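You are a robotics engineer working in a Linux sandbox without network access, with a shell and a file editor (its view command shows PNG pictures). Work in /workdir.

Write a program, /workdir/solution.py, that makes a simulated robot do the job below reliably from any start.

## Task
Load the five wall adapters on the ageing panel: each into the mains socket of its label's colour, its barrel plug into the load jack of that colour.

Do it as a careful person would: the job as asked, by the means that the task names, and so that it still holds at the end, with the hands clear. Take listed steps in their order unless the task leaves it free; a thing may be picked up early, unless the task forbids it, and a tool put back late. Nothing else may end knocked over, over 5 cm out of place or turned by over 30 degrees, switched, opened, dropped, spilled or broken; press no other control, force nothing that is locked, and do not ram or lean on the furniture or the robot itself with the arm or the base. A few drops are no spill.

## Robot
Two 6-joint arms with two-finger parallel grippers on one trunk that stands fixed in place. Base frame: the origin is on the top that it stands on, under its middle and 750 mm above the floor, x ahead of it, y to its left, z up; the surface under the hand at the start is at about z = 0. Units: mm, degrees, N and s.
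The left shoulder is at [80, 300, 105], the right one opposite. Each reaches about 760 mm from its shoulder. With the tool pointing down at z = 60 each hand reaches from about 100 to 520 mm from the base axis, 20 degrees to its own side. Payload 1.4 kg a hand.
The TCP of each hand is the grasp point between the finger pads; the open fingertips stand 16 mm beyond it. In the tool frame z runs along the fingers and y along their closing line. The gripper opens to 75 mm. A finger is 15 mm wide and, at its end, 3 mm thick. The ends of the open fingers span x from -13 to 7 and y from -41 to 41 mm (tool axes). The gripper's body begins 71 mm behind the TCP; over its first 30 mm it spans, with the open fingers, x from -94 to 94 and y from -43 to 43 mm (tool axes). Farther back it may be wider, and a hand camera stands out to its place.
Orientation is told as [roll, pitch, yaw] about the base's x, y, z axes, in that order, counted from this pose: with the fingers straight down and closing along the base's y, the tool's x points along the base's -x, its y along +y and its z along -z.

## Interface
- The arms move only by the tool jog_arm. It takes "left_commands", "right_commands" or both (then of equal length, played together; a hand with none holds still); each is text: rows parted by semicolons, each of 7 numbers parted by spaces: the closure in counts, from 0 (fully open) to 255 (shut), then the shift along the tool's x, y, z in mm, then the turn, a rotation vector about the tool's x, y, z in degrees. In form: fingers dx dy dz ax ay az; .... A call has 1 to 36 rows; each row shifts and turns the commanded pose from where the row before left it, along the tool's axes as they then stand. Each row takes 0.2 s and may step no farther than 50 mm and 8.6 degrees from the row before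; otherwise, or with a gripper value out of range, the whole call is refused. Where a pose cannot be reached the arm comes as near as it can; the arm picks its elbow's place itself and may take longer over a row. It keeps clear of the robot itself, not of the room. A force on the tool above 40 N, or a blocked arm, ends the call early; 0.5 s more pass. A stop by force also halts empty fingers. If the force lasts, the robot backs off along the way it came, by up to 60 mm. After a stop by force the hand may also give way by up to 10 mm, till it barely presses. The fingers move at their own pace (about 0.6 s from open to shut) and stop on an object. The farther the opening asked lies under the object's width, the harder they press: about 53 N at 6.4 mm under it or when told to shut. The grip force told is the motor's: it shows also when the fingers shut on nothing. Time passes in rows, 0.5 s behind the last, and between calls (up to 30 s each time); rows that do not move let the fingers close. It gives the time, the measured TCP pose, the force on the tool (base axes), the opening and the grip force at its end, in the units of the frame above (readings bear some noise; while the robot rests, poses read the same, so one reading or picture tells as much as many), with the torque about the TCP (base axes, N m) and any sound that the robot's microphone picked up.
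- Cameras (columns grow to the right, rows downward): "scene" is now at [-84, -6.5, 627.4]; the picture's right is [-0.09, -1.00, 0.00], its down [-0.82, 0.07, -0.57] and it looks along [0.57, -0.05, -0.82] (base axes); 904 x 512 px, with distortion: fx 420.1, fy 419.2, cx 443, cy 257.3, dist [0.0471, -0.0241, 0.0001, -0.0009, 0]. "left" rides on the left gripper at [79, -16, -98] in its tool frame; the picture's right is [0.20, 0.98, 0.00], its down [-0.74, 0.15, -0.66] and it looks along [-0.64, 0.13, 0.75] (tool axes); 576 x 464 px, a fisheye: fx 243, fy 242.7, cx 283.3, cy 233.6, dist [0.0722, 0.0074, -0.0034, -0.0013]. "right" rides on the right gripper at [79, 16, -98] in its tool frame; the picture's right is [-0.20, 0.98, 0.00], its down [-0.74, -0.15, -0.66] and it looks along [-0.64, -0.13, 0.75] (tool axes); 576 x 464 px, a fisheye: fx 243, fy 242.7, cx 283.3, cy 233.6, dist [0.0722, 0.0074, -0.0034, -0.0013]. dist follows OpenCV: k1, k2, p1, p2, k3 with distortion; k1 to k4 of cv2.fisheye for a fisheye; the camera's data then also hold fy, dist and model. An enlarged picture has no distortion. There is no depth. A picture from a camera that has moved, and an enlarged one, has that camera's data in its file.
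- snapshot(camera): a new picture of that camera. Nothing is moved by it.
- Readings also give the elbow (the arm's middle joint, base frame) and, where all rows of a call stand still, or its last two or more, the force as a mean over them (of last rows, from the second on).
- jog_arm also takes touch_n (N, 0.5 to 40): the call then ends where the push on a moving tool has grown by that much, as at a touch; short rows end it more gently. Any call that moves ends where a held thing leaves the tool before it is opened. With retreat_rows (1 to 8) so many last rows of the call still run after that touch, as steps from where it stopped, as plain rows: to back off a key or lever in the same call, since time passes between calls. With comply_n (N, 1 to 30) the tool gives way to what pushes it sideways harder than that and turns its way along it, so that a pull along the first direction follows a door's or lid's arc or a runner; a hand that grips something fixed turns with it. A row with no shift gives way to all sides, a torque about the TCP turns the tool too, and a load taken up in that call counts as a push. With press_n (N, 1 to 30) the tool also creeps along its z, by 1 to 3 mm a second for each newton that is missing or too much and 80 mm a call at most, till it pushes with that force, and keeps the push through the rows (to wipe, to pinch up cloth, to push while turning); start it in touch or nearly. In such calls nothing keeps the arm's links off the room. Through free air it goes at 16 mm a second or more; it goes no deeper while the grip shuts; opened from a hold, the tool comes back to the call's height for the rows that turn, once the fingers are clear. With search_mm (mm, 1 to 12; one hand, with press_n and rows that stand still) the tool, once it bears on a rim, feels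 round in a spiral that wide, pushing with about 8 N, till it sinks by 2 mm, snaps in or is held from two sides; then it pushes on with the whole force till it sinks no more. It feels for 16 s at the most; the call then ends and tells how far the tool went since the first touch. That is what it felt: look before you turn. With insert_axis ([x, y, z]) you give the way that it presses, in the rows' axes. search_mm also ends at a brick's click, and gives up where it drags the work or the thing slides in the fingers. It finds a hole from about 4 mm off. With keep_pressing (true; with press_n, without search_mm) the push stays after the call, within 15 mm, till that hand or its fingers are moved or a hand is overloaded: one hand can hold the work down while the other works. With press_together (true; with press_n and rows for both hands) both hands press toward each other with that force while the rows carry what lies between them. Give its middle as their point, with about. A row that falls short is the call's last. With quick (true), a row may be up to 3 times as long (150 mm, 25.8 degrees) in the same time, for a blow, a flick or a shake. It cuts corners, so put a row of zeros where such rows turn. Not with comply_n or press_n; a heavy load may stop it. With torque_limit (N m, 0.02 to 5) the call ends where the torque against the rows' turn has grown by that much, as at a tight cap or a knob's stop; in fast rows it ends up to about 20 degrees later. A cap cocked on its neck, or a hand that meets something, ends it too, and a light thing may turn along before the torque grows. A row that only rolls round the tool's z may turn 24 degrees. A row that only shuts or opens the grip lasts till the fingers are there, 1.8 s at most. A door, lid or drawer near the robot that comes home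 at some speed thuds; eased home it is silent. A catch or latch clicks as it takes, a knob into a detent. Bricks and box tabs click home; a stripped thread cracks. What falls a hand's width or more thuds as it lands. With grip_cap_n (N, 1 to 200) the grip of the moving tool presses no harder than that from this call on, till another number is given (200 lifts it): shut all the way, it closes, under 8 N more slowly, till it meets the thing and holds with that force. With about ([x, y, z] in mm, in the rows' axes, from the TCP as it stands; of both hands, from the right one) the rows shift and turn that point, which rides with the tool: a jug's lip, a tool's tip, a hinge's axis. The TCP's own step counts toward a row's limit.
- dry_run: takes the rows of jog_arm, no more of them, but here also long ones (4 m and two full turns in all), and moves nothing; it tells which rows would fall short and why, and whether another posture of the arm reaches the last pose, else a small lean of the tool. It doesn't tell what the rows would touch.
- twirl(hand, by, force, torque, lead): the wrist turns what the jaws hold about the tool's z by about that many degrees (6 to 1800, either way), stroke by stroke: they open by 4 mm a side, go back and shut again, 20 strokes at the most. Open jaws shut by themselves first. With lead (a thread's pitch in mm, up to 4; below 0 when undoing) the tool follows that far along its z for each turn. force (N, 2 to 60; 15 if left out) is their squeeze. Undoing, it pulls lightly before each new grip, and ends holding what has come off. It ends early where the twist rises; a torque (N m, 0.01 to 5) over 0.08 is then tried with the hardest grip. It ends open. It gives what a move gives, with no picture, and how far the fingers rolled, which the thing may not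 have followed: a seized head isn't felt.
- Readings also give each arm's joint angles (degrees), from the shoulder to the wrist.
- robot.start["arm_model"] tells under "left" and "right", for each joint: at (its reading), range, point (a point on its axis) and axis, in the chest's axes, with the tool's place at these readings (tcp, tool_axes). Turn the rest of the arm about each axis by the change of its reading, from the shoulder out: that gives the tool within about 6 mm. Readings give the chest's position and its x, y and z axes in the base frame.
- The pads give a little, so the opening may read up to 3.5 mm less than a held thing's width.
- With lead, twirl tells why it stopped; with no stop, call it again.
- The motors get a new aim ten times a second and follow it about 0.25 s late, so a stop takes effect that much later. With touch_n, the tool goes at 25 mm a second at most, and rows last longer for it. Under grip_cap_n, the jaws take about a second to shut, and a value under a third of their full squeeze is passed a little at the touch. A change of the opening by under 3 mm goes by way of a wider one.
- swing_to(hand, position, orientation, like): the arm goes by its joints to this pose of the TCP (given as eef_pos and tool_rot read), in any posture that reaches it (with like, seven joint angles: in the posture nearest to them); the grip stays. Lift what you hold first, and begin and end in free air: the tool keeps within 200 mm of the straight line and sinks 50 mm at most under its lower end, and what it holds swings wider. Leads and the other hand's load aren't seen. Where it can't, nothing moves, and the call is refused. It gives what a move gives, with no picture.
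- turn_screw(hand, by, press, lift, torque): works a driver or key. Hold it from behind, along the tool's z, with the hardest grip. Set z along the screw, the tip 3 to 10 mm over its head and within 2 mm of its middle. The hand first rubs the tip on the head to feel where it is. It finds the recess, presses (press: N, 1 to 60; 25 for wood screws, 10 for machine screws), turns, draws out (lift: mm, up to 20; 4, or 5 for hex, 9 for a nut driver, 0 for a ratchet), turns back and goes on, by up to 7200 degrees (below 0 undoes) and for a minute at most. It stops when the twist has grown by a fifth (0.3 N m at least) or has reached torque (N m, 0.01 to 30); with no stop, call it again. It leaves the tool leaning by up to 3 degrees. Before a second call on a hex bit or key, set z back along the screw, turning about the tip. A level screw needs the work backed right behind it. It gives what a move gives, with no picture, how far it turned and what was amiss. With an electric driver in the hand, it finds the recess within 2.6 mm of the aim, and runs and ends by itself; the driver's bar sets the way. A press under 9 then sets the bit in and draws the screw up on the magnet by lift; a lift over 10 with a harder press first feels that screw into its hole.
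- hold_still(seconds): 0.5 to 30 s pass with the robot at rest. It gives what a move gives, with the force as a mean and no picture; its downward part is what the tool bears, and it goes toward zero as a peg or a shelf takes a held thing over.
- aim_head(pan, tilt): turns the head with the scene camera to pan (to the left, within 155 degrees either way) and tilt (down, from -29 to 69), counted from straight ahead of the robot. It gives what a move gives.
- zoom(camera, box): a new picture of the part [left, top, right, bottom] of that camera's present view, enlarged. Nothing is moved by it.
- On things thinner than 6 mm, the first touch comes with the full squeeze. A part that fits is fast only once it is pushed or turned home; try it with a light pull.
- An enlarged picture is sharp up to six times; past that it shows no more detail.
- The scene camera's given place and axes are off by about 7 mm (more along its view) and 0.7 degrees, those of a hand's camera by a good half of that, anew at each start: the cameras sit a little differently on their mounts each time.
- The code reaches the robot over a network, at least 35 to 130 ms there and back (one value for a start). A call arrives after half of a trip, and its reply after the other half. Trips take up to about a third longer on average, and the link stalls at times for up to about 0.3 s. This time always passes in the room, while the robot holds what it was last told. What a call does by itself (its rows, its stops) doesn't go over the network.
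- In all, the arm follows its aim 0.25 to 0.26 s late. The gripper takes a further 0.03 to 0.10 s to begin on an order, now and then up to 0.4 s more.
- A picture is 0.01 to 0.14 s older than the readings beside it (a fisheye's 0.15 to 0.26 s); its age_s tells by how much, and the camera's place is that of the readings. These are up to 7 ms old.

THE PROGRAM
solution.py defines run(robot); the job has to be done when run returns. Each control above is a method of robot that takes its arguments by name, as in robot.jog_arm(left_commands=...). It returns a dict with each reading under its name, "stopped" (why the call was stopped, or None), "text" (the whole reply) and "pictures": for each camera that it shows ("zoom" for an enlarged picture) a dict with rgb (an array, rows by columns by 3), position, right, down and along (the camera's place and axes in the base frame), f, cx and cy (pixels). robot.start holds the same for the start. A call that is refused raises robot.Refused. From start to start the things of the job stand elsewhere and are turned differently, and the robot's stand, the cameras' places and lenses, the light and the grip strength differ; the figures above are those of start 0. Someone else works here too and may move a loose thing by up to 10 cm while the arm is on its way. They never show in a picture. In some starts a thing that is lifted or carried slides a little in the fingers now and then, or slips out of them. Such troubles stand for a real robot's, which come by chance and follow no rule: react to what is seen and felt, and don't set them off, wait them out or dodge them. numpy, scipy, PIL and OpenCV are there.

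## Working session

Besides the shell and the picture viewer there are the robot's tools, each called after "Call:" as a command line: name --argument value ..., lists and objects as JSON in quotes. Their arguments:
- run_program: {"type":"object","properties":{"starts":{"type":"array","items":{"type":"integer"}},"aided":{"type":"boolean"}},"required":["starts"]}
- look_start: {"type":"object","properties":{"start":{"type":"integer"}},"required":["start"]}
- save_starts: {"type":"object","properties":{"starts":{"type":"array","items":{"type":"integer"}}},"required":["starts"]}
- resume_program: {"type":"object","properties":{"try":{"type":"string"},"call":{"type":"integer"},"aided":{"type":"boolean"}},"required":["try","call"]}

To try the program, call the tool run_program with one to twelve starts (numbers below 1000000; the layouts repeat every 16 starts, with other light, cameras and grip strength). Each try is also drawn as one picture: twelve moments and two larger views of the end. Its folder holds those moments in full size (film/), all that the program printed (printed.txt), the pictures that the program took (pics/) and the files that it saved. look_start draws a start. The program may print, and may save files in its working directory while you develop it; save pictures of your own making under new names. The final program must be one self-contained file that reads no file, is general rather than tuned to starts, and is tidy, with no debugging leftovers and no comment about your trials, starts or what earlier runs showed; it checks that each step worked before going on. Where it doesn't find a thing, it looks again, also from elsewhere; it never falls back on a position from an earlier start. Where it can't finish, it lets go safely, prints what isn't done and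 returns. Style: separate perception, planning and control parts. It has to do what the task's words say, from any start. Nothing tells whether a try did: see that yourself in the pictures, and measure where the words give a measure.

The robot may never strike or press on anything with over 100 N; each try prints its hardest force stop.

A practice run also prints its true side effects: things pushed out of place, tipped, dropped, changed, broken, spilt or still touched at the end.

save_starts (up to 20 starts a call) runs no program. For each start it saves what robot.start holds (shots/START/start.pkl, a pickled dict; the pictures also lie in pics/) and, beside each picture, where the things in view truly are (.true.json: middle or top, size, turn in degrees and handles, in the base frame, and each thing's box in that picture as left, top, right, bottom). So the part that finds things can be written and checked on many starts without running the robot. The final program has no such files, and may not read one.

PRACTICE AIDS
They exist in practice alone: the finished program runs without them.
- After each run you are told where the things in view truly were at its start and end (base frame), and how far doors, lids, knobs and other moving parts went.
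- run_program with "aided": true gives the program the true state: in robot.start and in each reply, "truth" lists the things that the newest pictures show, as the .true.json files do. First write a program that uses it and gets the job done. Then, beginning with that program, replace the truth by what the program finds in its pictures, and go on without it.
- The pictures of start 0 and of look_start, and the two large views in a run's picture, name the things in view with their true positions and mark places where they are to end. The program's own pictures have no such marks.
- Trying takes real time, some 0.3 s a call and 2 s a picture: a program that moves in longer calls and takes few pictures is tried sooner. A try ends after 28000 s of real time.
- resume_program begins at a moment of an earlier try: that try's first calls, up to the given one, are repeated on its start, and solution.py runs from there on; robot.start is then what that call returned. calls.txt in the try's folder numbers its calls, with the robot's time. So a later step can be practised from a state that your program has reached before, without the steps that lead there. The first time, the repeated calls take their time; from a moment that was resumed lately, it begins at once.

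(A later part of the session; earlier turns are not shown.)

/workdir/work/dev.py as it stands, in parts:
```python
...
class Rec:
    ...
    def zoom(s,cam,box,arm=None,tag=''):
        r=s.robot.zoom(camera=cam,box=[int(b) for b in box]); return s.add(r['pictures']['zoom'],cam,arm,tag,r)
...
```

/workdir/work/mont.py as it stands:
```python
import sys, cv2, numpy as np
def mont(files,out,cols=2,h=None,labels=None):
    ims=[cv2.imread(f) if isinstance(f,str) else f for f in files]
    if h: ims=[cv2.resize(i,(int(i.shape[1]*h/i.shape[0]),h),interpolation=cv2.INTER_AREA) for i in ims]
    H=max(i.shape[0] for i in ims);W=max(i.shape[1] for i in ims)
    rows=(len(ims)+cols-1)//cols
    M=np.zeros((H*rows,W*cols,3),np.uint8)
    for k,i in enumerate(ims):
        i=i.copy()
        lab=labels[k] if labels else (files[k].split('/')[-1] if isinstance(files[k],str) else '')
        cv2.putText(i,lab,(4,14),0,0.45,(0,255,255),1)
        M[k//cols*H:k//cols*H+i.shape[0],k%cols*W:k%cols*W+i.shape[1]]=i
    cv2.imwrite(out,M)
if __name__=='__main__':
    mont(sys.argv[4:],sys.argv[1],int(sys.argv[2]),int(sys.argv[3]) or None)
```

Call:
run_program --starts '[3012,3013,3014,3015,3016,3017,3018,3019,3020,3021,3022,3023]'

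```text
start 3012: the program ran to its end; ended at 749 s after 679 calls; force stops 0; side effects: none; picture: runs/048_start3012/film.png
truly, at the start (base frame, mm): red-label adapter lead middle [217.0, 23.0, 4.0]; red-label wall adapter middle [294.0, 87.0, 13.0], turned -70.0 degrees; red-ring barrel plug middle [324.0, 36.0, 6.0], turned -70.0 degrees; yellow-label adapter lead middle [214.0, 156.0, 4.0]; yellow-label wall adapter middle [302.0, 204.0, 13.0], turned -81.0 degrees; yellow-ring barrel plug middle [321.0, 148.0, 6.0], turned -81.0 degrees; green-label adapter lead middle [193.0, -199.0, 4.0]; green-label wall adapter middle [276.0, -144.0, 13.0], turned -76.0 degrees; green-ring barrel plug middle [300.0, -198.0, 6.0], turned -76.0 degrees; blue-label adapter lead middle [190.0, -327.0, 4.0]; blue-label wall adapter middle [287.0, -304.0, 13.0], turned -97.0 degrees; blue-ring barrel plug middle [291.0, -363.0, 6.0], turned -97.0 degrees; white-label adapter lead middle [213.0, -49.0, 4.0]; white-label wall adapter middle [309.0, -22.0, 13.0], turned -94.0 degrees; white-ring barrel plug middle [316.0, -80.0, 6.0], turned -94.0 degrees; green terminal block middle [339.0, 443.0, 19.0], turned 0.0 degrees
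truly, at the end (base frame, mm): red-label adapter lead middle [309.0, 169.0, 21.0]; red-label wall adapter middle [397.0, 200.0, 42.0], turned -90.0 degrees; red-ring barrel plug middle [412.0, 148.0, 42.0], turned -90.0 degrees; yellow-label adapter lead middle [308.0, 59.0, 21.0]; yellow-label wall adapter middle [397.0, 86.0, 42.0], turned -90.0 degrees; yellow-ring barrel plug middle [412.0, 34.0, 42.0], turned -90.0 degrees; green-label adapter lead middle [309.0, -59.0, 21.0]; green-label wall adapter middle [397.0, -28.0, 42.0], turned -90.0 degrees; green-ring barrel plug middle [412.0, -80.0, 42.0], turned -90.0 degrees; blue-label adapter lead middle [309.0, -178.0, 20.0]; blue-label wall adapter middle [397.0, -142.0, 42.0], turned -90.0 degrees; blue-ring barrel plug middle [412.0, -194.0, 42.0], turned -90.0 degrees; white-label adapter lead middle [309.0, -285.0, 21.0]; white-label wall adapter middle [397.0, -256.0, 42.0], turned -90.0 degrees; white-ring barrel plug middle [412.0, -308.0, 42.0], turned -90.0 degrees; copper rod coil middle [275.0, 445.0, 23.0], turned -90.0 degrees
All five adapters and their plugs are home.

start 3013: the program ran to its end; ended at 822 s after 715 calls; force stops 0; side effects: none; picture: runs/048_start3013/film.png
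truly, at the start (base frame, mm): red-label adapter lead middle [250.0, 88.0, 4.0]; red-label wall adapter middle [346.0, 114.0, 13.0], turned -95.0 degrees; red-ring barrel plug middle [352.0, 56.0, 6.0], turned -95.0 degrees; yellow-label adapter lead middle [253.0, 313.0, 4.0]; yellow-label wall adapter middle [349.0, 285.0, 13.0], turned -126.0 degrees; yellow-ring barrel plug middle [324.0, 232.0, 6.0], turned -126.0 degrees; green-label adapter lead middle [258.0, -201.0, 4.0]; green-label wall adapter middle [341.0, -145.0, 13.0], turned -76.0 degrees; green-ring barrel plug middle [365.0, -199.0, 6.0], turned -76.0 degrees; blue-label adapter lead middle [200.0, -362.0, 4.0]; blue-label wall adapter middle [262.0, -284.0, 13.0], turned -58.0 degrees; blue-ring barrel plug middle [301.0, -328.0, 6.0], turned -58.0 degrees; white-label adapter lead middle [220.0, -77.0, 4.0]; white-label wall adapter middle [297.0, -13.0, 13.0], turned -70.0 degrees; white-ring barrel plug middle [327.0, -63.0, 6.0], turned -70.0 degrees; green terminal block middle [339.0, 443.0, 19.0], turned 0.0 degrees
truly, at the end (base frame, mm): red-label adapter lead middle [309.0, 170.0, 21.0]; red-label wall adapter middle [398.0, 200.0, 42.0], turned -90.0 degrees; red-ring barrel plug middle [412.0, 148.0, 42.0], turned -90.0 degrees; yellow-label adapter lead middle [308.0, 59.0, 21.0]; yellow-label wall adapter middle [397.0, 86.0, 42.0], turned -90.0 degrees; yellow-ring barrel plug middle [412.0, 34.0, 42.0], turned -90.0 degrees; green-label adapter lead middle [309.0, -58.0, 21.0]; green-label wall adapter middle [397.0, -28.0, 42.0], turned -90.0 degrees; green-ring barrel plug middle [412.0, -80.0, 42.0], turned -90.0 degrees; blue-label adapter lead middle [310.0, -180.0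, 20.0]; blue-label wall adapter middle [397.0, -142.0, 42.0], turned -90.0 degrees; blue-ring barrel plug middle [412.0, -194.0, 42.0], turned -90.0 degrees; white-label adapter lead middle [309.0, -283.0, 20.0]; white-label wall adapter middle [397.0, -256.0, 42.0], turned -90.0 degrees; white-ring barrel plug middle [412.0, -308.0, 42.0], turned -90.0 degrees; green terminal block middle [339.0, 443.0, 19.0], turned 0.0 degrees
Setback: the left arm was held up: stopped in row 7 (left hand): the held thing left the tool; the commanded pose is now the measured one.
All five adapters and their plugs are home.

start 3014: the program ran to its end; ended at 823 s after 716 calls; force stops 0; side effects: none; picture: runs/048_start3014/film.png
truly, at the start (base frame, mm): red-label adapter lead middle [250.0, 37.0, 4.0]; red-label wall adapter middle [336.0, 88.0, 13.0], turned -79.0 degrees; red-ring barrel plug middle [357.0, 33.0, 6.0], turned -79.0 degrees; yellow-label adapter lead middle [276.0, 249.0, 4.0]; yellow-label wall adapter middle [364.0, 295.0, 13.0], turned -82.0 degrees; yellow-ring barrel plug middle [382.0, 239.0, 6.0], turned -82.0 degrees; green-label adapter lead middle [213.0, -197.0, 4.0]; green-label wall adapter middle [306.0, -159.0, 13.0], turned -88.0 degrees; green-ring barrel plug middle [318.0, -217.0, 6.0], turned -88.0 degrees; blue-label adapter lead middle [247.0, -262.0, 4.0]; blue-label wall adapter middle [345.0, -284.0, 13.0], turned -122.0 degrees; blue-ring barrel plug middle [323.0, -338.0, 6.0], turned -122.0 degrees; white-label adapter lead middle [212.0, -52.0, 4.0]; white-label wall adapter middle [312.0, -41.0, 13.0], turned -104.0 degrees; white-ring barrel plug middle [308.0, -100.0, 6.0], turned -104.0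 degrees; green terminal block middle [339.0, 443.0, 19.0], turned 0.0 degrees
truly, at the end (base frame, mm): red-label adapter lead middle [309.0, 169.0, 21.0]; red-label wall adapter middle [397.0, 200.0, 42.0], turned -90.0 degrees; red-ring barrel plug middle [412.0, 148.0, 42.0], turned -90.0 degrees; yellow-label adapter lead middle [308.0, 57.0, 22.0]; yellow-label wall adapter middle [397.0, 86.0, 42.0], turned -90.0 degrees; yellow-ring barrel plug middle [412.0, 34.0, 42.0], turned -90.0 degrees; green-label adapter lead middle [326.0, -91.0, 20.0]; green-label wall adapter middle [397.0, -28.0, 42.0], turned -90.0 degrees; green-ring barrel plug middle [412.0, -80.0, 42.0], turned -90.0 degrees; blue-label adapter lead middle [326.0, -135.0, 28.0]; blue-label wall adapter middle [397.0, -142.0, 42.0], turned -90.0 degrees; blue-ring barrel plug middle [412.0, -194.0, 42.0], turned -129.0 degrees; white-label adapter lead middle [309.0, -280.0, 21.0]; white-label wall adapter middle [397.0, -256.0, 42.0], turned -90.0 degrees; white-ring barrel plug middle [412.0, -308.0, 42.0], turned -90.0 degrees; copper rod coil middle [275.0, 445.0, 23.0], turned -90.0 degrees
All five adapters and their plugs are home.

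start 3015: the program ran to its end; ended at 853 s after 714 calls; force stops 0; side effects: none; picture: runs/048_start3015/film.png
truly, at the start (base frame, mm): red-label adapter lead middle [243.0, 110.0, 4.0]; red-label wall adapter middle [339.0, 136.0, 13.0], turned -94.0 degrees; red-ring barrel plug middle [345.0, 78.0, 6.0], turned -94.0 degrees; yellow-label adapter lead middle [219.0, 208.0, 4.0]; yellow-label wall adapter middle [302.0, 263.0, 13.0], turned -76.0 degrees; yellow-ring barrel plug middle [326.0, 209.0, 6.0], turned -76.0 degrees; green-label adapter lead middle [233.0, -175.0, 4.0]; green-label wall adapter middle [328.0, -144.0, 13.0], turned -92.0 degrees; green-ring barrel plug middle [337.0, -203.0, 6.0], turned -92.0 degrees; blue-label adapter lead middle [253.0, -328.0, 4.0]; blue-label wall adapter middle [352.0, -309.0, 13.0], turned -99.0 degrees; blue-ring barrel plug middle [353.0, -368.0, 6.0], turned -99.0 degrees; white-label adapter lead middle [262.0, -74.0, 4.0]; white-label wall adapter middle [358.0, -44.0, 13.0], turned -92.0 degrees; white-ring barrel plug middle [366.0, -102.0, 6.0], turned -92.0 degrees; green terminal block middle [339.0, 443.0, 19.0], turned 0.0 degrees
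truly, at the end (base frame, mm): red-label adapter lead middle [309.0, 169.0, 21.0]; red-label wall adapter middle [397.0, 200.0, 42.0], turned -90.0 degrees; red-ring barrel plug middle [412.0, 148.0, 42.0], turned -90.0 degrees; yellow-label adapter lead middle [308.0, 58.0, 21.0]; yellow-label wall adapter middle [397.0, 86.0, 42.0], turned -90.0 degrees; yellow-ring barrel plug middle [412.0, 34.0, 42.0], turned -90.0 degrees; green-label adapter lead middle [309.0, -58.0, 21.0]; green-label wall adapter middle [397.0, -28.0, 42.0], turned -90.0 degrees; green-ring barrel plug middle [412.0, -80.0, 42.0], turned -90.0 degrees; blue-label adapter lead middle [309.0, -177.0, 20.0]; blue-label wall adapter middle [397.0, -142.0, 42.0], turned -90.0 degrees; blue-ring barrel plug middle [412.0, -194.0, 42.0], turned -90.0 degrees; white-label adapter lead middle [308.0, -288.0, 21.0]; white-label wall adapter middle [397.0, -256.0, 42.0], turned -90.0 degrees; white-ring barrel plug middle [412.0, -308.0, 42.0], turned -90.0 degrees; green terminal block middle [339.0, 443.0, 19.0], turned 0.0 degrees
All five adapters and their plugs are home.

start 3016: the program ran to its end; ended at 844 s after 756 calls; force stops 0; side effects: none; picture: runs/048_start3016/film.png
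truly, at the start (base frame, mm): red-label adapter lead middle [264.0, 106.0, 4.0]; red-label wall adapter middle [360.0, 136.0, 13.0], turned -92.0 degrees; red-ring barrel plug middle [367.0, 78.0, 6.0], turned -92.0 degrees; yellow-label adapter lead middle [258.0, 229.0, 4.0]; yellow-label wall adapter middle [340.0, 288.0, 13.0], turned -74.0 degrees; yellow-ring barrel plug middle [365.0, 235.0, 6.0], turned -74.0 degrees; green-label adapter lead middle [226.0, -202.0, 4.0]; green-label wall adapter middle [311.0, -149.0, 13.0], turned -78.0 degrees; green-ring barrel plug middle [334.0, -204.0, 6.0], turned -78.0 degrees; blue-label adapter lead middle [243.0, -341.0, 4.0]; blue-label wall adapter middle [340.0, -316.0, 13.0], turned -95.0 degrees; blue-ring barrel plug middle [345.0, -374.0, 6.0], turned -95.0 degrees; white-label adapter lead middle [252.0, -94.0, 4.0]; white-label wall adapter middle [315.0, -17.0, 13.0], turned -59.0 degrees; white-ring barrel plug middle [353.0, -61.0, 6.0], turned -59.0 degrees; green terminal block middle [339.0, 443.0, 19.0], turned 0.0 degrees
truly, at the end (base frame, mm): red-label adapter lead middle [309.0, 169.0, 21.0]; red-label wall adapter middle [398.0, 200.0, 42.0], turned -90.0 degrees; red-ring barrel plug middle [412.0, 148.0, 42.0], turned -90.0 degrees; yellow-label adapter lead middle [308.0, 58.0, 21.0]; yellow-label wall adapter middle [398.0, 86.0, 42.0], turned -90.0 degrees; yellow-ring barrel plug middle [412.0, 34.0, 42.0], turned -90.0 degrees; green-label adapter lead middle [309.0, -58.0, 21.0]; green-label wall adapter middle [397.0, -28.0, 42.0], turned -90.0 degrees; green-ring barrel plug middle [412.0, -80.0, 42.0], turned -90.0 degrees; blue-label adapter lead middle [310.0, -176.0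, 20.0]; blue-label wall adapter middle [398.0, -142.0, 42.0], turned -90.0 degrees; blue-ring barrel plug middle [412.0, -194.0, 42.0], turned -90.0 degrees; white-label adapter lead middle [309.0, -288.0, 21.0]; white-label wall adapter middle [398.0, -256.0, 42.0], turned -90.0 degrees; white-ring barrel plug middle [412.0, -308.0, 42.0], turned -90.0 degrees; green terminal block middle [339.0, 443.0, 19.0], turned 0.0 degrees
Setback: the blue adapter has slid too far in the fingers.
All five adapters and their plugs are home.

start 3017: the program ran to its end; ended at 793 s after 709 calls; force stops 0; side effects: none; picture: runs/048_start3017/film.png
truly, at the start (base frame, mm): red-label adapter lead middle [231.0, 120.0, 4.0]; red-label wall adapter middle [325.0, 154.0, 13.0], turned -90.0 degrees; red-ring barrel plug middle [335.0, 96.0, 6.0], turned -90.0 degrees; yellow-label adapter lead middle [231.0, 252.0, 4.0]; yellow-label wall adapter middle [317.0, 303.0, 13.0], turned -79.0 degrees; yellow-ring barrel plug middle [338.0, 248.0, 6.0], turned -79.0 degrees; green-label adapter lead middle [253.0, -143.0, 4.0]; green-label wall adapter middle [334.0, -83.0, 13.0], turned -73.0 degrees; green-ring barrel plug middle [361.0, -136.0, 6.0], turned -73.0 degrees; blue-label adapter lead middle [203.0, -329.0, 4.0]; blue-label wall adapter middle [272.0, -257.0, 13.0], turned -63.0 degrees; blue-ring barrel plug middle [308.0, -304.0, 6.0], turned -63.0 degrees; white-label adapter lead middle [262.0, 7.0, 4.0]; white-label wall adapter middle [358.0, 36.0, 13.0], turned -93.0 degrees; white-ring barrel plug middle [365.0, -22.0, 6.0], turned -93.0 degrees; green terminal block middle [339.0, 493.0, 19.0], turned 0.0 degrees
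truly, at the end (base frame, mm): red-label adapter lead middle [309.0, 219.0, 21.0]; red-label wall adapter middle [397.0, 250.0, 42.0], turned -90.0 degrees; red-ring barrel plug middle [412.0, 198.0, 42.0], turned -90.0 degrees; yellow-label adapter lead middle [308.0, 107.0, 21.0]; yellow-label wall adapter middle [397.0, 136.0, 42.0], turned -90.0 degrees; yellow-ring barrel plug middle [412.0, 84.0, 42.0], turned -90.0 degrees; green-label adapter lead middle [309.0, -9.0, 21.0]; green-label wall adapter middle [397.0, 22.0, 42.0], turned -90.0 degrees; green-ring barrel plug middle [412.0, -30.0, 42.0], turned -89.0 degrees; blue-label adapter lead middle [309.0, -128.0, 20.0]; blue-label wall adapter middle [397.0, -92.0, 42.0], turned -90.0 degrees; blue-ring barrel plug middle [412.0, -144.0, 42.0], turned -90.0 degrees; white-label adapter lead middle [309.0, -236.0, 21.0]; white-label wall adapter middle [397.0, -206.0, 42.0], turned -90.0 degrees; white-ring barrel plug middle [412.0, -258.0, 42.0], turned -90.0 degrees; green terminal block middle [339.0, 493.0, 19.0], turned 0.0 degrees
All five adapters and their plugs are home.

start 3018: the program ran to its end; ended at 783 s after 677 calls; force stops 0; side effects: none; picture: runs/048_start3018/film.png
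truly, at the start (base frame, mm): red-label adapter lead middle [175.0, 69.0, 4.0]; red-label wall adapter middle [272.0, 93.0, 13.0], turned -96.0 degrees; red-ring barrel plug middle [276.0, 35.0, 6.0], turned -96.0 degrees; yellow-label adapter lead middle [230.0, 167.0, 3.0]; yellow-label wall adapter middle [313.0, 208.0, 13.0], turned -73.0 degrees; yellow-ring barrel plug middle [340.0, 156.0, 6.0], turned -73.0 degrees; green-label adapter lead middle [208.0, -193.0, 4.0]; green-label wall adapter middle [298.0, -149.0, 13.0], turned -84.0 degrees; green-ring barrel plug middle [314.0, -205.0, 6.0], turned -84.0 degrees; blue-label adapter lead middle [198.0, -312.0, 4.0]; blue-label wall adapter middle [297.0, -301.0, 13.0], turned -103.0 degrees; blue-ring barrel plug middle [294.0, -359.0, 6.0], turned -103.0 degrees; white-label adapter lead middle [247.0, -70.0, 4.0]; white-label wall adapter middle [339.0, -31.0, 13.0], turned -86.0 degrees; white-ring barrel plug middle [353.0, -88.0, 6.0], turned -86.0 degrees; green terminal block middle [339.0, 443.0, 19.0], turned 0.0 degrees
truly, at the end (base frame, mm): red-label adapter lead middle [309.0, 169.0, 21.0]; red-label wall adapter middle [398.0, 200.0, 42.0], turned -90.0 degrees; red-ring barrel plug middle [412.0, 148.0, 42.0], turned -90.0 degrees; yellow-label adapter lead middle [308.0, 54.0, 21.0]; yellow-label wall adapter middle [397.0, 86.0, 42.0], turned -90.0 degrees; yellow-ring barrel plug middle [412.0, 34.0, 42.0], turned -90.0 degrees; green-label adapter lead middle [309.0, -58.0, 21.0]; green-label wall adapter middle [397.0, -28.0, 42.0], turned -90.0 degrees; green-ring barrel plug middle [412.0, -80.0, 42.0], turned -90.0 degrees; blue-label adapter lead middle [309.0, -176.0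, 20.0]; blue-label wall adapter middle [397.0, -142.0, 42.0], turned -90.0 degrees; blue-ring barrel plug middle [412.0, -194.0, 42.0], turned -90.0 degrees; white-label adapter lead middle [309.0, -290.0, 21.0]; white-label wall adapter middle [397.0, -256.0, 42.0], turned -90.0 degrees; white-ring barrel plug middle [412.0, -308.0, 42.0], turned -90.0 degrees; green terminal block middle [339.0, 443.0, 19.0], turned 0.0 degrees
All five adapters and their plugs are home.

start 3019: the program ran to its end; ended at 921 s after 803 calls; force stops 0; side effects: none; picture: runs/048_start3019/film.png
truly, at the start (base frame, mm): red-label adapter lead middle [201.0, 189.0, 4.0]; red-label wall adapter middle [301.0, 196.0, 13.0], turned -106.0 degrees; red-ring barrel plug middle [295.0, 137.0, 6.0], turned -106.0 degrees; yellow-label adapter lead middle [234.0, 238.0, 4.0]; yellow-label wall adapter middle [298.0, 316.0, 13.0], turned -59.0 degrees; yellow-ring barrel plug middle [336.0, 272.0, 6.0], turned -59.0 degrees; green-label adapter lead middle [232.0, -137.0, 4.0]; green-label wall adapter middle [300.0, -63.0, 13.0], turned -63.0 degrees; green-ring barrel plug middle [336.0, -110.0, 6.0], turned -63.0 degrees; blue-label adapter lead middle [246.0, -190.0, 4.0]; blue-label wall adapter middle [346.0, -186.0, 13.0], turned -107.0 degrees; blue-ring barrel plug middle [339.0, -245.0, 6.0], turned -107.0 degrees; white-label adapter lead middle [238.0, 55.0, 4.0]; white-label wall adapter middle [335.0, 79.0, 13.0], turned -96.0 degrees; white-ring barrel plug middle [340.0, 20.0, 6.0], turned -96.0 degrees; burn-in chart middle [629.0, 241.0, 94.0], turned -94.0 degrees
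truly, at the end (base frame, mm): red-label adapter lead middle [338.0, 232.0, 34.0]; red-label wall adapter middle [397.0, 300.0, 42.0], turned -90.0 degrees; red-ring barrel plug middle [412.0, 248.0, 42.0], turned -90.0 degrees; yellow-label adapter lead middle [330.0, 191.0, 35.0]; yellow-label wall adapter middle [397.0, 186.0, 42.0], turned -90.0 degrees; yellow-ring barrel plug middle [412.0, 134.0, 42.0], turned 37.0 degrees; green-label adapter lead middle [331.0, 2.0, 24.0]; green-label wall adapter middle [397.0, 72.0, 42.0], turned -90.0 degrees; green-ring barrel plug middle [412.0, 20.0, 42.0], turned -90.0 degrees; blue-label adapter lead middle [341.0, -56.0, 24.0]; blue-label wall adapter middle [397.0, -42.0, 42.0], turned -90.0 degrees; blue-ring barrel plug middle [412.0, -94.0, 42.0], turned -90.0 degrees; white-label adapter lead middle [314.0, -161.0, 21.0]; white-label wall adapter middle [397.0, -156.0, 42.0], turned -90.0 degrees; white-ring barrel plug middle [412.0, -208.0, 42.0], turned -90.0 degrees; green terminal block middle [339.0, 543.0, 19.0], turned 0.0 degrees
All five adapters and their plugs are home.

start 3020: the program ran to its end; ended at 768 s after 698 calls; force stops 0; side effects: none; picture: runs/048_start3020/film.png
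truly, at the start (base frame, mm): red-label adapter lead middle [198.0, 34.0, 4.0]; red-label wall adapter middle [281.0, 91.0, 13.0], turned -76.0 degrees; red-ring barrel plug middle [305.0, 37.0, 6.0], turned -76.0 degrees; yellow-label adapter lead middle [255.0, 237.0, 4.0]; yellow-label wall adapter middle [352.0, 260.0, 13.0], turned -97.0 degrees; yellow-ring barrel plug middle [356.0, 201.0, 6.0], turned -97.0 degrees; green-label adapter lead middle [205.0, -197.0, 4.0]; green-label wall adapter middle [302.0, -170.0, 13.0], turned -94.0 degrees; green-ring barrel plug middle [308.0, -228.0, 6.0], turned -94.0 degrees; blue-label adapter lead middle [244.0, -314.0, 4.0]; blue-label wall adapter middle [344.0, -314.0, 13.0], turned -110.0 degrees; blue-ring barrel plug middle [334.0, -372.0, 6.0], turned -110.0 degrees; white-label adapter lead middle [245.0, -115.0, 4.0]; white-label wall adapter middle [322.0, -51.0, 13.0], turned -70.0 degrees; white-ring barrel plug middle [351.0, -102.0, 6.0], turned -70.0 degrees; green terminal block middle [339.0, 443.0, 19.0], turned 0.0 degrees
truly, at the end (base frame, mm): red-label adapter lead middle [309.0, 169.0, 21.0]; red-label wall adapter middle [397.0, 200.0, 42.0], turned -90.0 degrees; red-ring barrel plug middle [412.0, 148.0, 42.0], turned -90.0 degrees; yellow-label adapter lead middle [308.0, 59.0, 21.0]; yellow-label wall adapter middle [397.0, 86.0, 42.0], turned -90.0 degrees; yellow-ring barrel plug middle [412.0, 34.0, 41.0], turned -90.0 degrees; green-label adapter lead middle [309.0, -59.0, 21.0]; green-label wall adapter middle [397.0, -28.0, 42.0], turned -90.0 degrees; green-ring barrel plug middle [412.0, -80.0, 42.0], turned -90.0 degrees; blue-label adapter lead middle [309.0, -177.0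, 20.0]; blue-label wall adapter middle [397.0, -142.0, 42.0], turned -90.0 degrees; blue-ring barrel plug middle [412.0, -194.0, 42.0], turned -90.0 degrees; white-label adapter lead middle [309.0, -284.0, 20.0]; white-label wall adapter middle [397.0, -256.0, 41.0], turned -90.0 degrees; white-ring barrel plug middle [412.0, -308.0, 42.0], turned -90.0 degrees; copper rod coil middle [275.0, 445.0, 23.0], turned -90.0 degrees
All five adapters and their plugs are home.

start 3021: the program ran to its end; ended at 780 s after 706 calls; force stops 0; side effects: none; picture: runs/048_start3021/film.png
truly, at the start (base frame, mm): red-label adapter lead middle [255.0, 150.0, 4.0]; red-label wall adapter middle [346.0, 191.0, 13.0], turned -85.0 degrees; red-ring barrel plug middle [361.0, 134.0, 6.0], turned -85.0 degrees; yellow-label adapter lead middle [162.0, 316.0, 4.0]; yellow-label wall adapter middle [259.0, 339.0, 13.0], turned -96.0 degrees; yellow-ring barrel plug middle [263.0, 281.0, 6.0], turned -96.0 degrees; green-label adapter lead middle [242.0, -83.0, 4.0]; green-label wall adapter middle [340.0, -65.0, 13.0], turned -99.0 degrees; green-ring barrel plug middle [341.0, -124.0, 6.0], turned -99.0 degrees; blue-label adapter lead middle [257.0, -210.0, 4.0]; blue-label wall adapter middle [357.0, -201.0, 13.0], turned -105.0 degrees; blue-ring barrel plug middle [352.0, -260.0, 6.0], turned -105.0 degrees; white-label adapter lead middle [259.0, 23.0, 4.0]; white-label wall adapter middle [355.0, 51.0, 13.0], turned -94.0 degrees; white-ring barrel plug middle [362.0, -7.0, 6.0], turned -94.0 degrees; burn-in chart middle [624.0, 211.0, 94.0], turned -83.0 degrees
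truly, at the end (base frame, mm): red-label adapter lead middle [309.0, 269.0, 21.0]; red-label wall adapter middle [397.0, 300.0, 42.0], turned -90.0 degrees; red-ring barrel plug middle [412.0, 248.0, 42.0], turned -90.0 degrees; yellow-label adapter lead middle [308.0, 157.0, 21.0]; yellow-label wall adapter middle [397.0, 186.0, 42.0], turned -90.0 degrees; yellow-ring barrel plug middle [412.0, 134.0, 42.0], turned -90.0 degrees; green-label adapter lead middle [309.0, 41.0, 21.0]; green-label wall adapter middle [397.0, 72.0, 42.0], turned -90.0 degrees; green-ring barrel plug middle [412.0, 20.0, 42.0], turned -90.0 degrees; blue-label adapter lead middle [309.0, -79.0, 20.0]; blue-label wall adapter middle [397.0, -42.0, 42.0], turned -90.0 degrees; blue-ring barrel plug middle [412.0, -94.0, 42.0], turned -90.0 degrees; white-label adapter lead middle [309.0, -189.0, 21.0]; white-label wall adapter middle [397.0, -156.0, 41.0], turned -90.0 degrees; white-ring barrel plug middle [412.0, -208.0, 42.0], turned -90.0 degrees; green terminal block middle [339.0, 543.0, 19.0], turned 0.0 degrees
All five adapters and their plugs are home.

start 3022: the program ran to its end; ended at 793 s after 706 calls; force stops 0; side effects: none; picture: runs/048_start3022/film.png
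truly, at the start (base frame, mm): red-label adapter lead middle [195.0, 126.0, 4.0]; red-label wall adapter middle [274.0, 187.0, 13.0], turned -72.0 degrees; red-ring barrel plug middle [302.0, 135.0, 6.0], turned -72.0 degrees; yellow-label adapter lead middle [256.0, 327.0, 4.0]; yellow-label wall adapter middle [334.0, 389.0, 13.0], turned -71.0 degrees; yellow-ring barrel plug middle [362.0, 337.0, 6.0], turned -71.0 degrees; green-label adapter lead middle [234.0, -105.0, 4.0]; green-label wall adapter middle [330.0, -80.0, 13.0], turned -94.0 degrees; green-ring barrel plug middle [336.0, -139.0, 6.0], turned -94.0 degrees; blue-label adapter lead middle [261.0, -255.0, 4.0]; blue-label wall adapter middle [354.0, -218.0, 13.0], turned -88.0 degrees; blue-ring barrel plug middle [366.0, -276.0, 6.0], turned -88.0 degrees; white-label adapter lead middle [225.0, -27.0, 4.0]; white-label wall adapter middle [298.0, 41.0, 13.0], turned -66.0 degrees; white-ring barrel plug middle [331.0, -8.0, 6.0], turned -66.0 degrees; burn-in chart middle [622.0, 224.0, 94.0], turned -93.0 degrees
truly, at the end (base frame, mm): red-label adapter lead middle [309.0, 269.0, 21.0]; red-label wall adapter middle [397.0, 300.0, 42.0], turned -90.0 degrees; red-ring barrel plug middle [412.0, 248.0, 42.0], turned -90.0 degrees; yellow-label adapter lead middle [308.0, 158.0, 21.0]; yellow-label wall adapter middle [397.0, 186.0, 42.0], turned -90.0 degrees; yellow-ring barrel plug middle [412.0, 134.0, 42.0], turned -90.0 degrees; green-label adapter lead middle [309.0, 42.0, 21.0]; green-label wall adapter middle [397.0, 72.0, 42.0], turned -90.0 degrees; green-ring barrel plug middle [412.0, 20.0, 42.0], turned -90.0 degrees; blue-label adapter lead middle [310.0, -80.0, 20.0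]; blue-label wall adapter middle [397.0, -42.0, 42.0], turned -90.0 degrees; blue-ring barrel plug middle [412.0, -94.0, 42.0], turned -90.0 degrees; white-label adapter lead middle [309.0, -187.0, 21.0]; white-label wall adapter middle [397.0, -156.0, 42.0], turned -90.0 degrees; white-ring barrel plug middle [412.0, -208.0, 42.0], turned -90.0 degrees; green terminal block middle [339.0, 543.0, 19.0], turned 0.0 degrees
All five adapters and their plugs are home.

start 3023: the program ran to its end; ended at 811 s after 690 calls; force stops 0; side effects: none; picture: runs/048_start3023/film.png
truly, at the start (base frame, mm): red-label adapter lead middle [227.0, 54.0, 4.0]; red-label wall adapter middle [311.0, 108.0, 13.0], turned -77.0 degrees; red-ring barrel plug middle [334.0, 54.0, 6.0], turned -77.0 degrees; yellow-label adapter lead middle [214.0, 189.0, 4.0]; yellow-label wall adapter middle [307.0, 226.0, 13.0], turned -88.0 degrees; yellow-ring barrel plug middle [320.0, 169.0, 6.0], turned -88.0 degrees; green-label adapter lead middle [195.0, -176.0, 4.0]; green-label wall adapter middle [286.0, -133.0, 13.0], turned -85.0 degrees; green-ring barrel plug middle [302.0, -190.0, 6.0], turned -85.0 degrees; blue-label adapter lead middle [267.0, -399.0, 4.0]; blue-label wall adapter middle [345.0, -337.0, 13.0], turned -71.0 degrees; blue-ring barrel plug middle [374.0, -388.0, 6.0], turned -71.0 degrees; white-label adapter lead middle [233.0, -18.0, 4.0]; white-label wall adapter middle [332.0, 2.0, 13.0], turned -98.0 degrees; white-ring barrel plug middle [334.0, -56.0, 6.0], turned -98.0 degrees; green terminal block middle [339.0, 443.0, 19.0], turned 0.0 degrees
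truly, at the end (base frame, mm): red-label adapter lead middle [309.0, 169.0, 21.0]; red-label wall adapter middle [398.0, 200.0, 42.0], turned -90.0 degrees; red-ring barrel plug middle [412.0, 148.0, 42.0], turned -90.0 degrees; yellow-label adapter lead middle [308.0, 55.0, 21.0]; yellow-label wall adapter middle [397.0, 86.0, 42.0], turned -90.0 degrees; yellow-ring barrel plug middle [412.0, 34.0, 42.0], turned -90.0 degrees; green-label adapter lead middle [309.0, -58.0, 21.0]; green-label wall adapter middle [397.0, -28.0, 42.0], turned -90.0 degrees; green-ring barrel plug middle [412.0, -80.0, 42.0], turned -90.0 degrees; blue-label adapter lead middle [309.0, -178.0, 21.0]; blue-label wall adapter middle [398.0, -142.0, 42.0], turned -90.0 degrees; blue-ring barrel plug middle [412.0, -194.0, 42.0], turned -90.0 degrees; white-label adapter lead middle [309.0, -286.0, 21.0]; white-label wall adapter middle [398.0, -256.0, 42.0], turned -90.0 degrees; white-ring barrel plug middle [412.0, -308.0, 42.0], turned -90.0 degrees; copper rod coil middle [275.0, 445.0, 23.0], turned -90.0 degrees
All five adapters and their plugs are home.
```

```bash
cd /workdir/work; python3 - <<'E'
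import glob,cv2
from mont import mont
ims=[]
for s in (3014,3019):
    fs=sorted(glob.glob(f'../runs/048_start{s}/pics/*zoom.png'),key=lambda f:int(f.split('/')[-1].split('_')[0]))
    ims.append((255*(cv2.imread(fs[-2])[:300]/255.)**.75).astype('uint8'))
mont(ims,'m0.png',1,None,['3014','3019'])
E
md5sum ../solution.py ../runs/048_start3023/solution.py
```

```text
2a599122477da5dfe81d82472ed9bfae  ../solution.py
2a599122477da5dfe81d82472ed9bfae  ../runs/048_start3023/solution.py
```

View /workdir/work/m0.png

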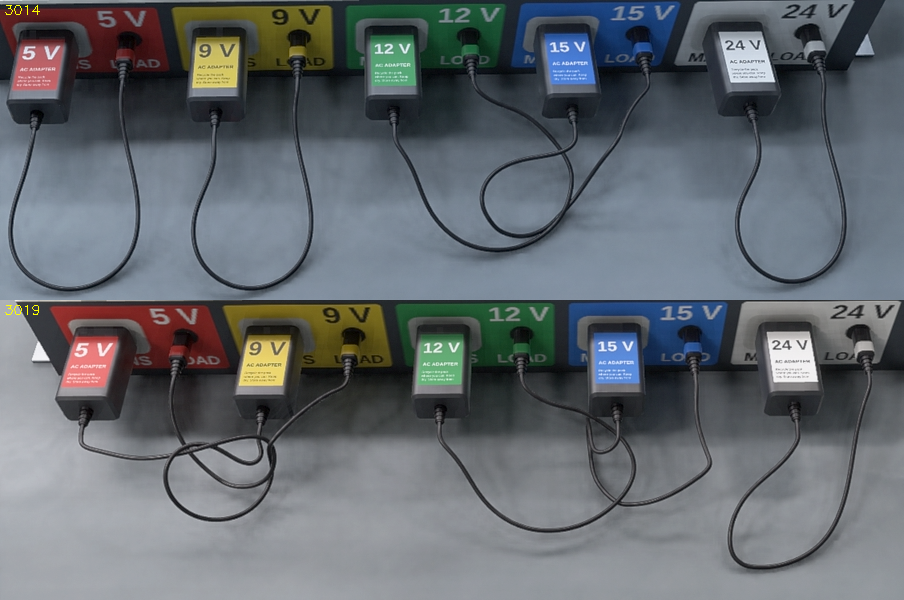

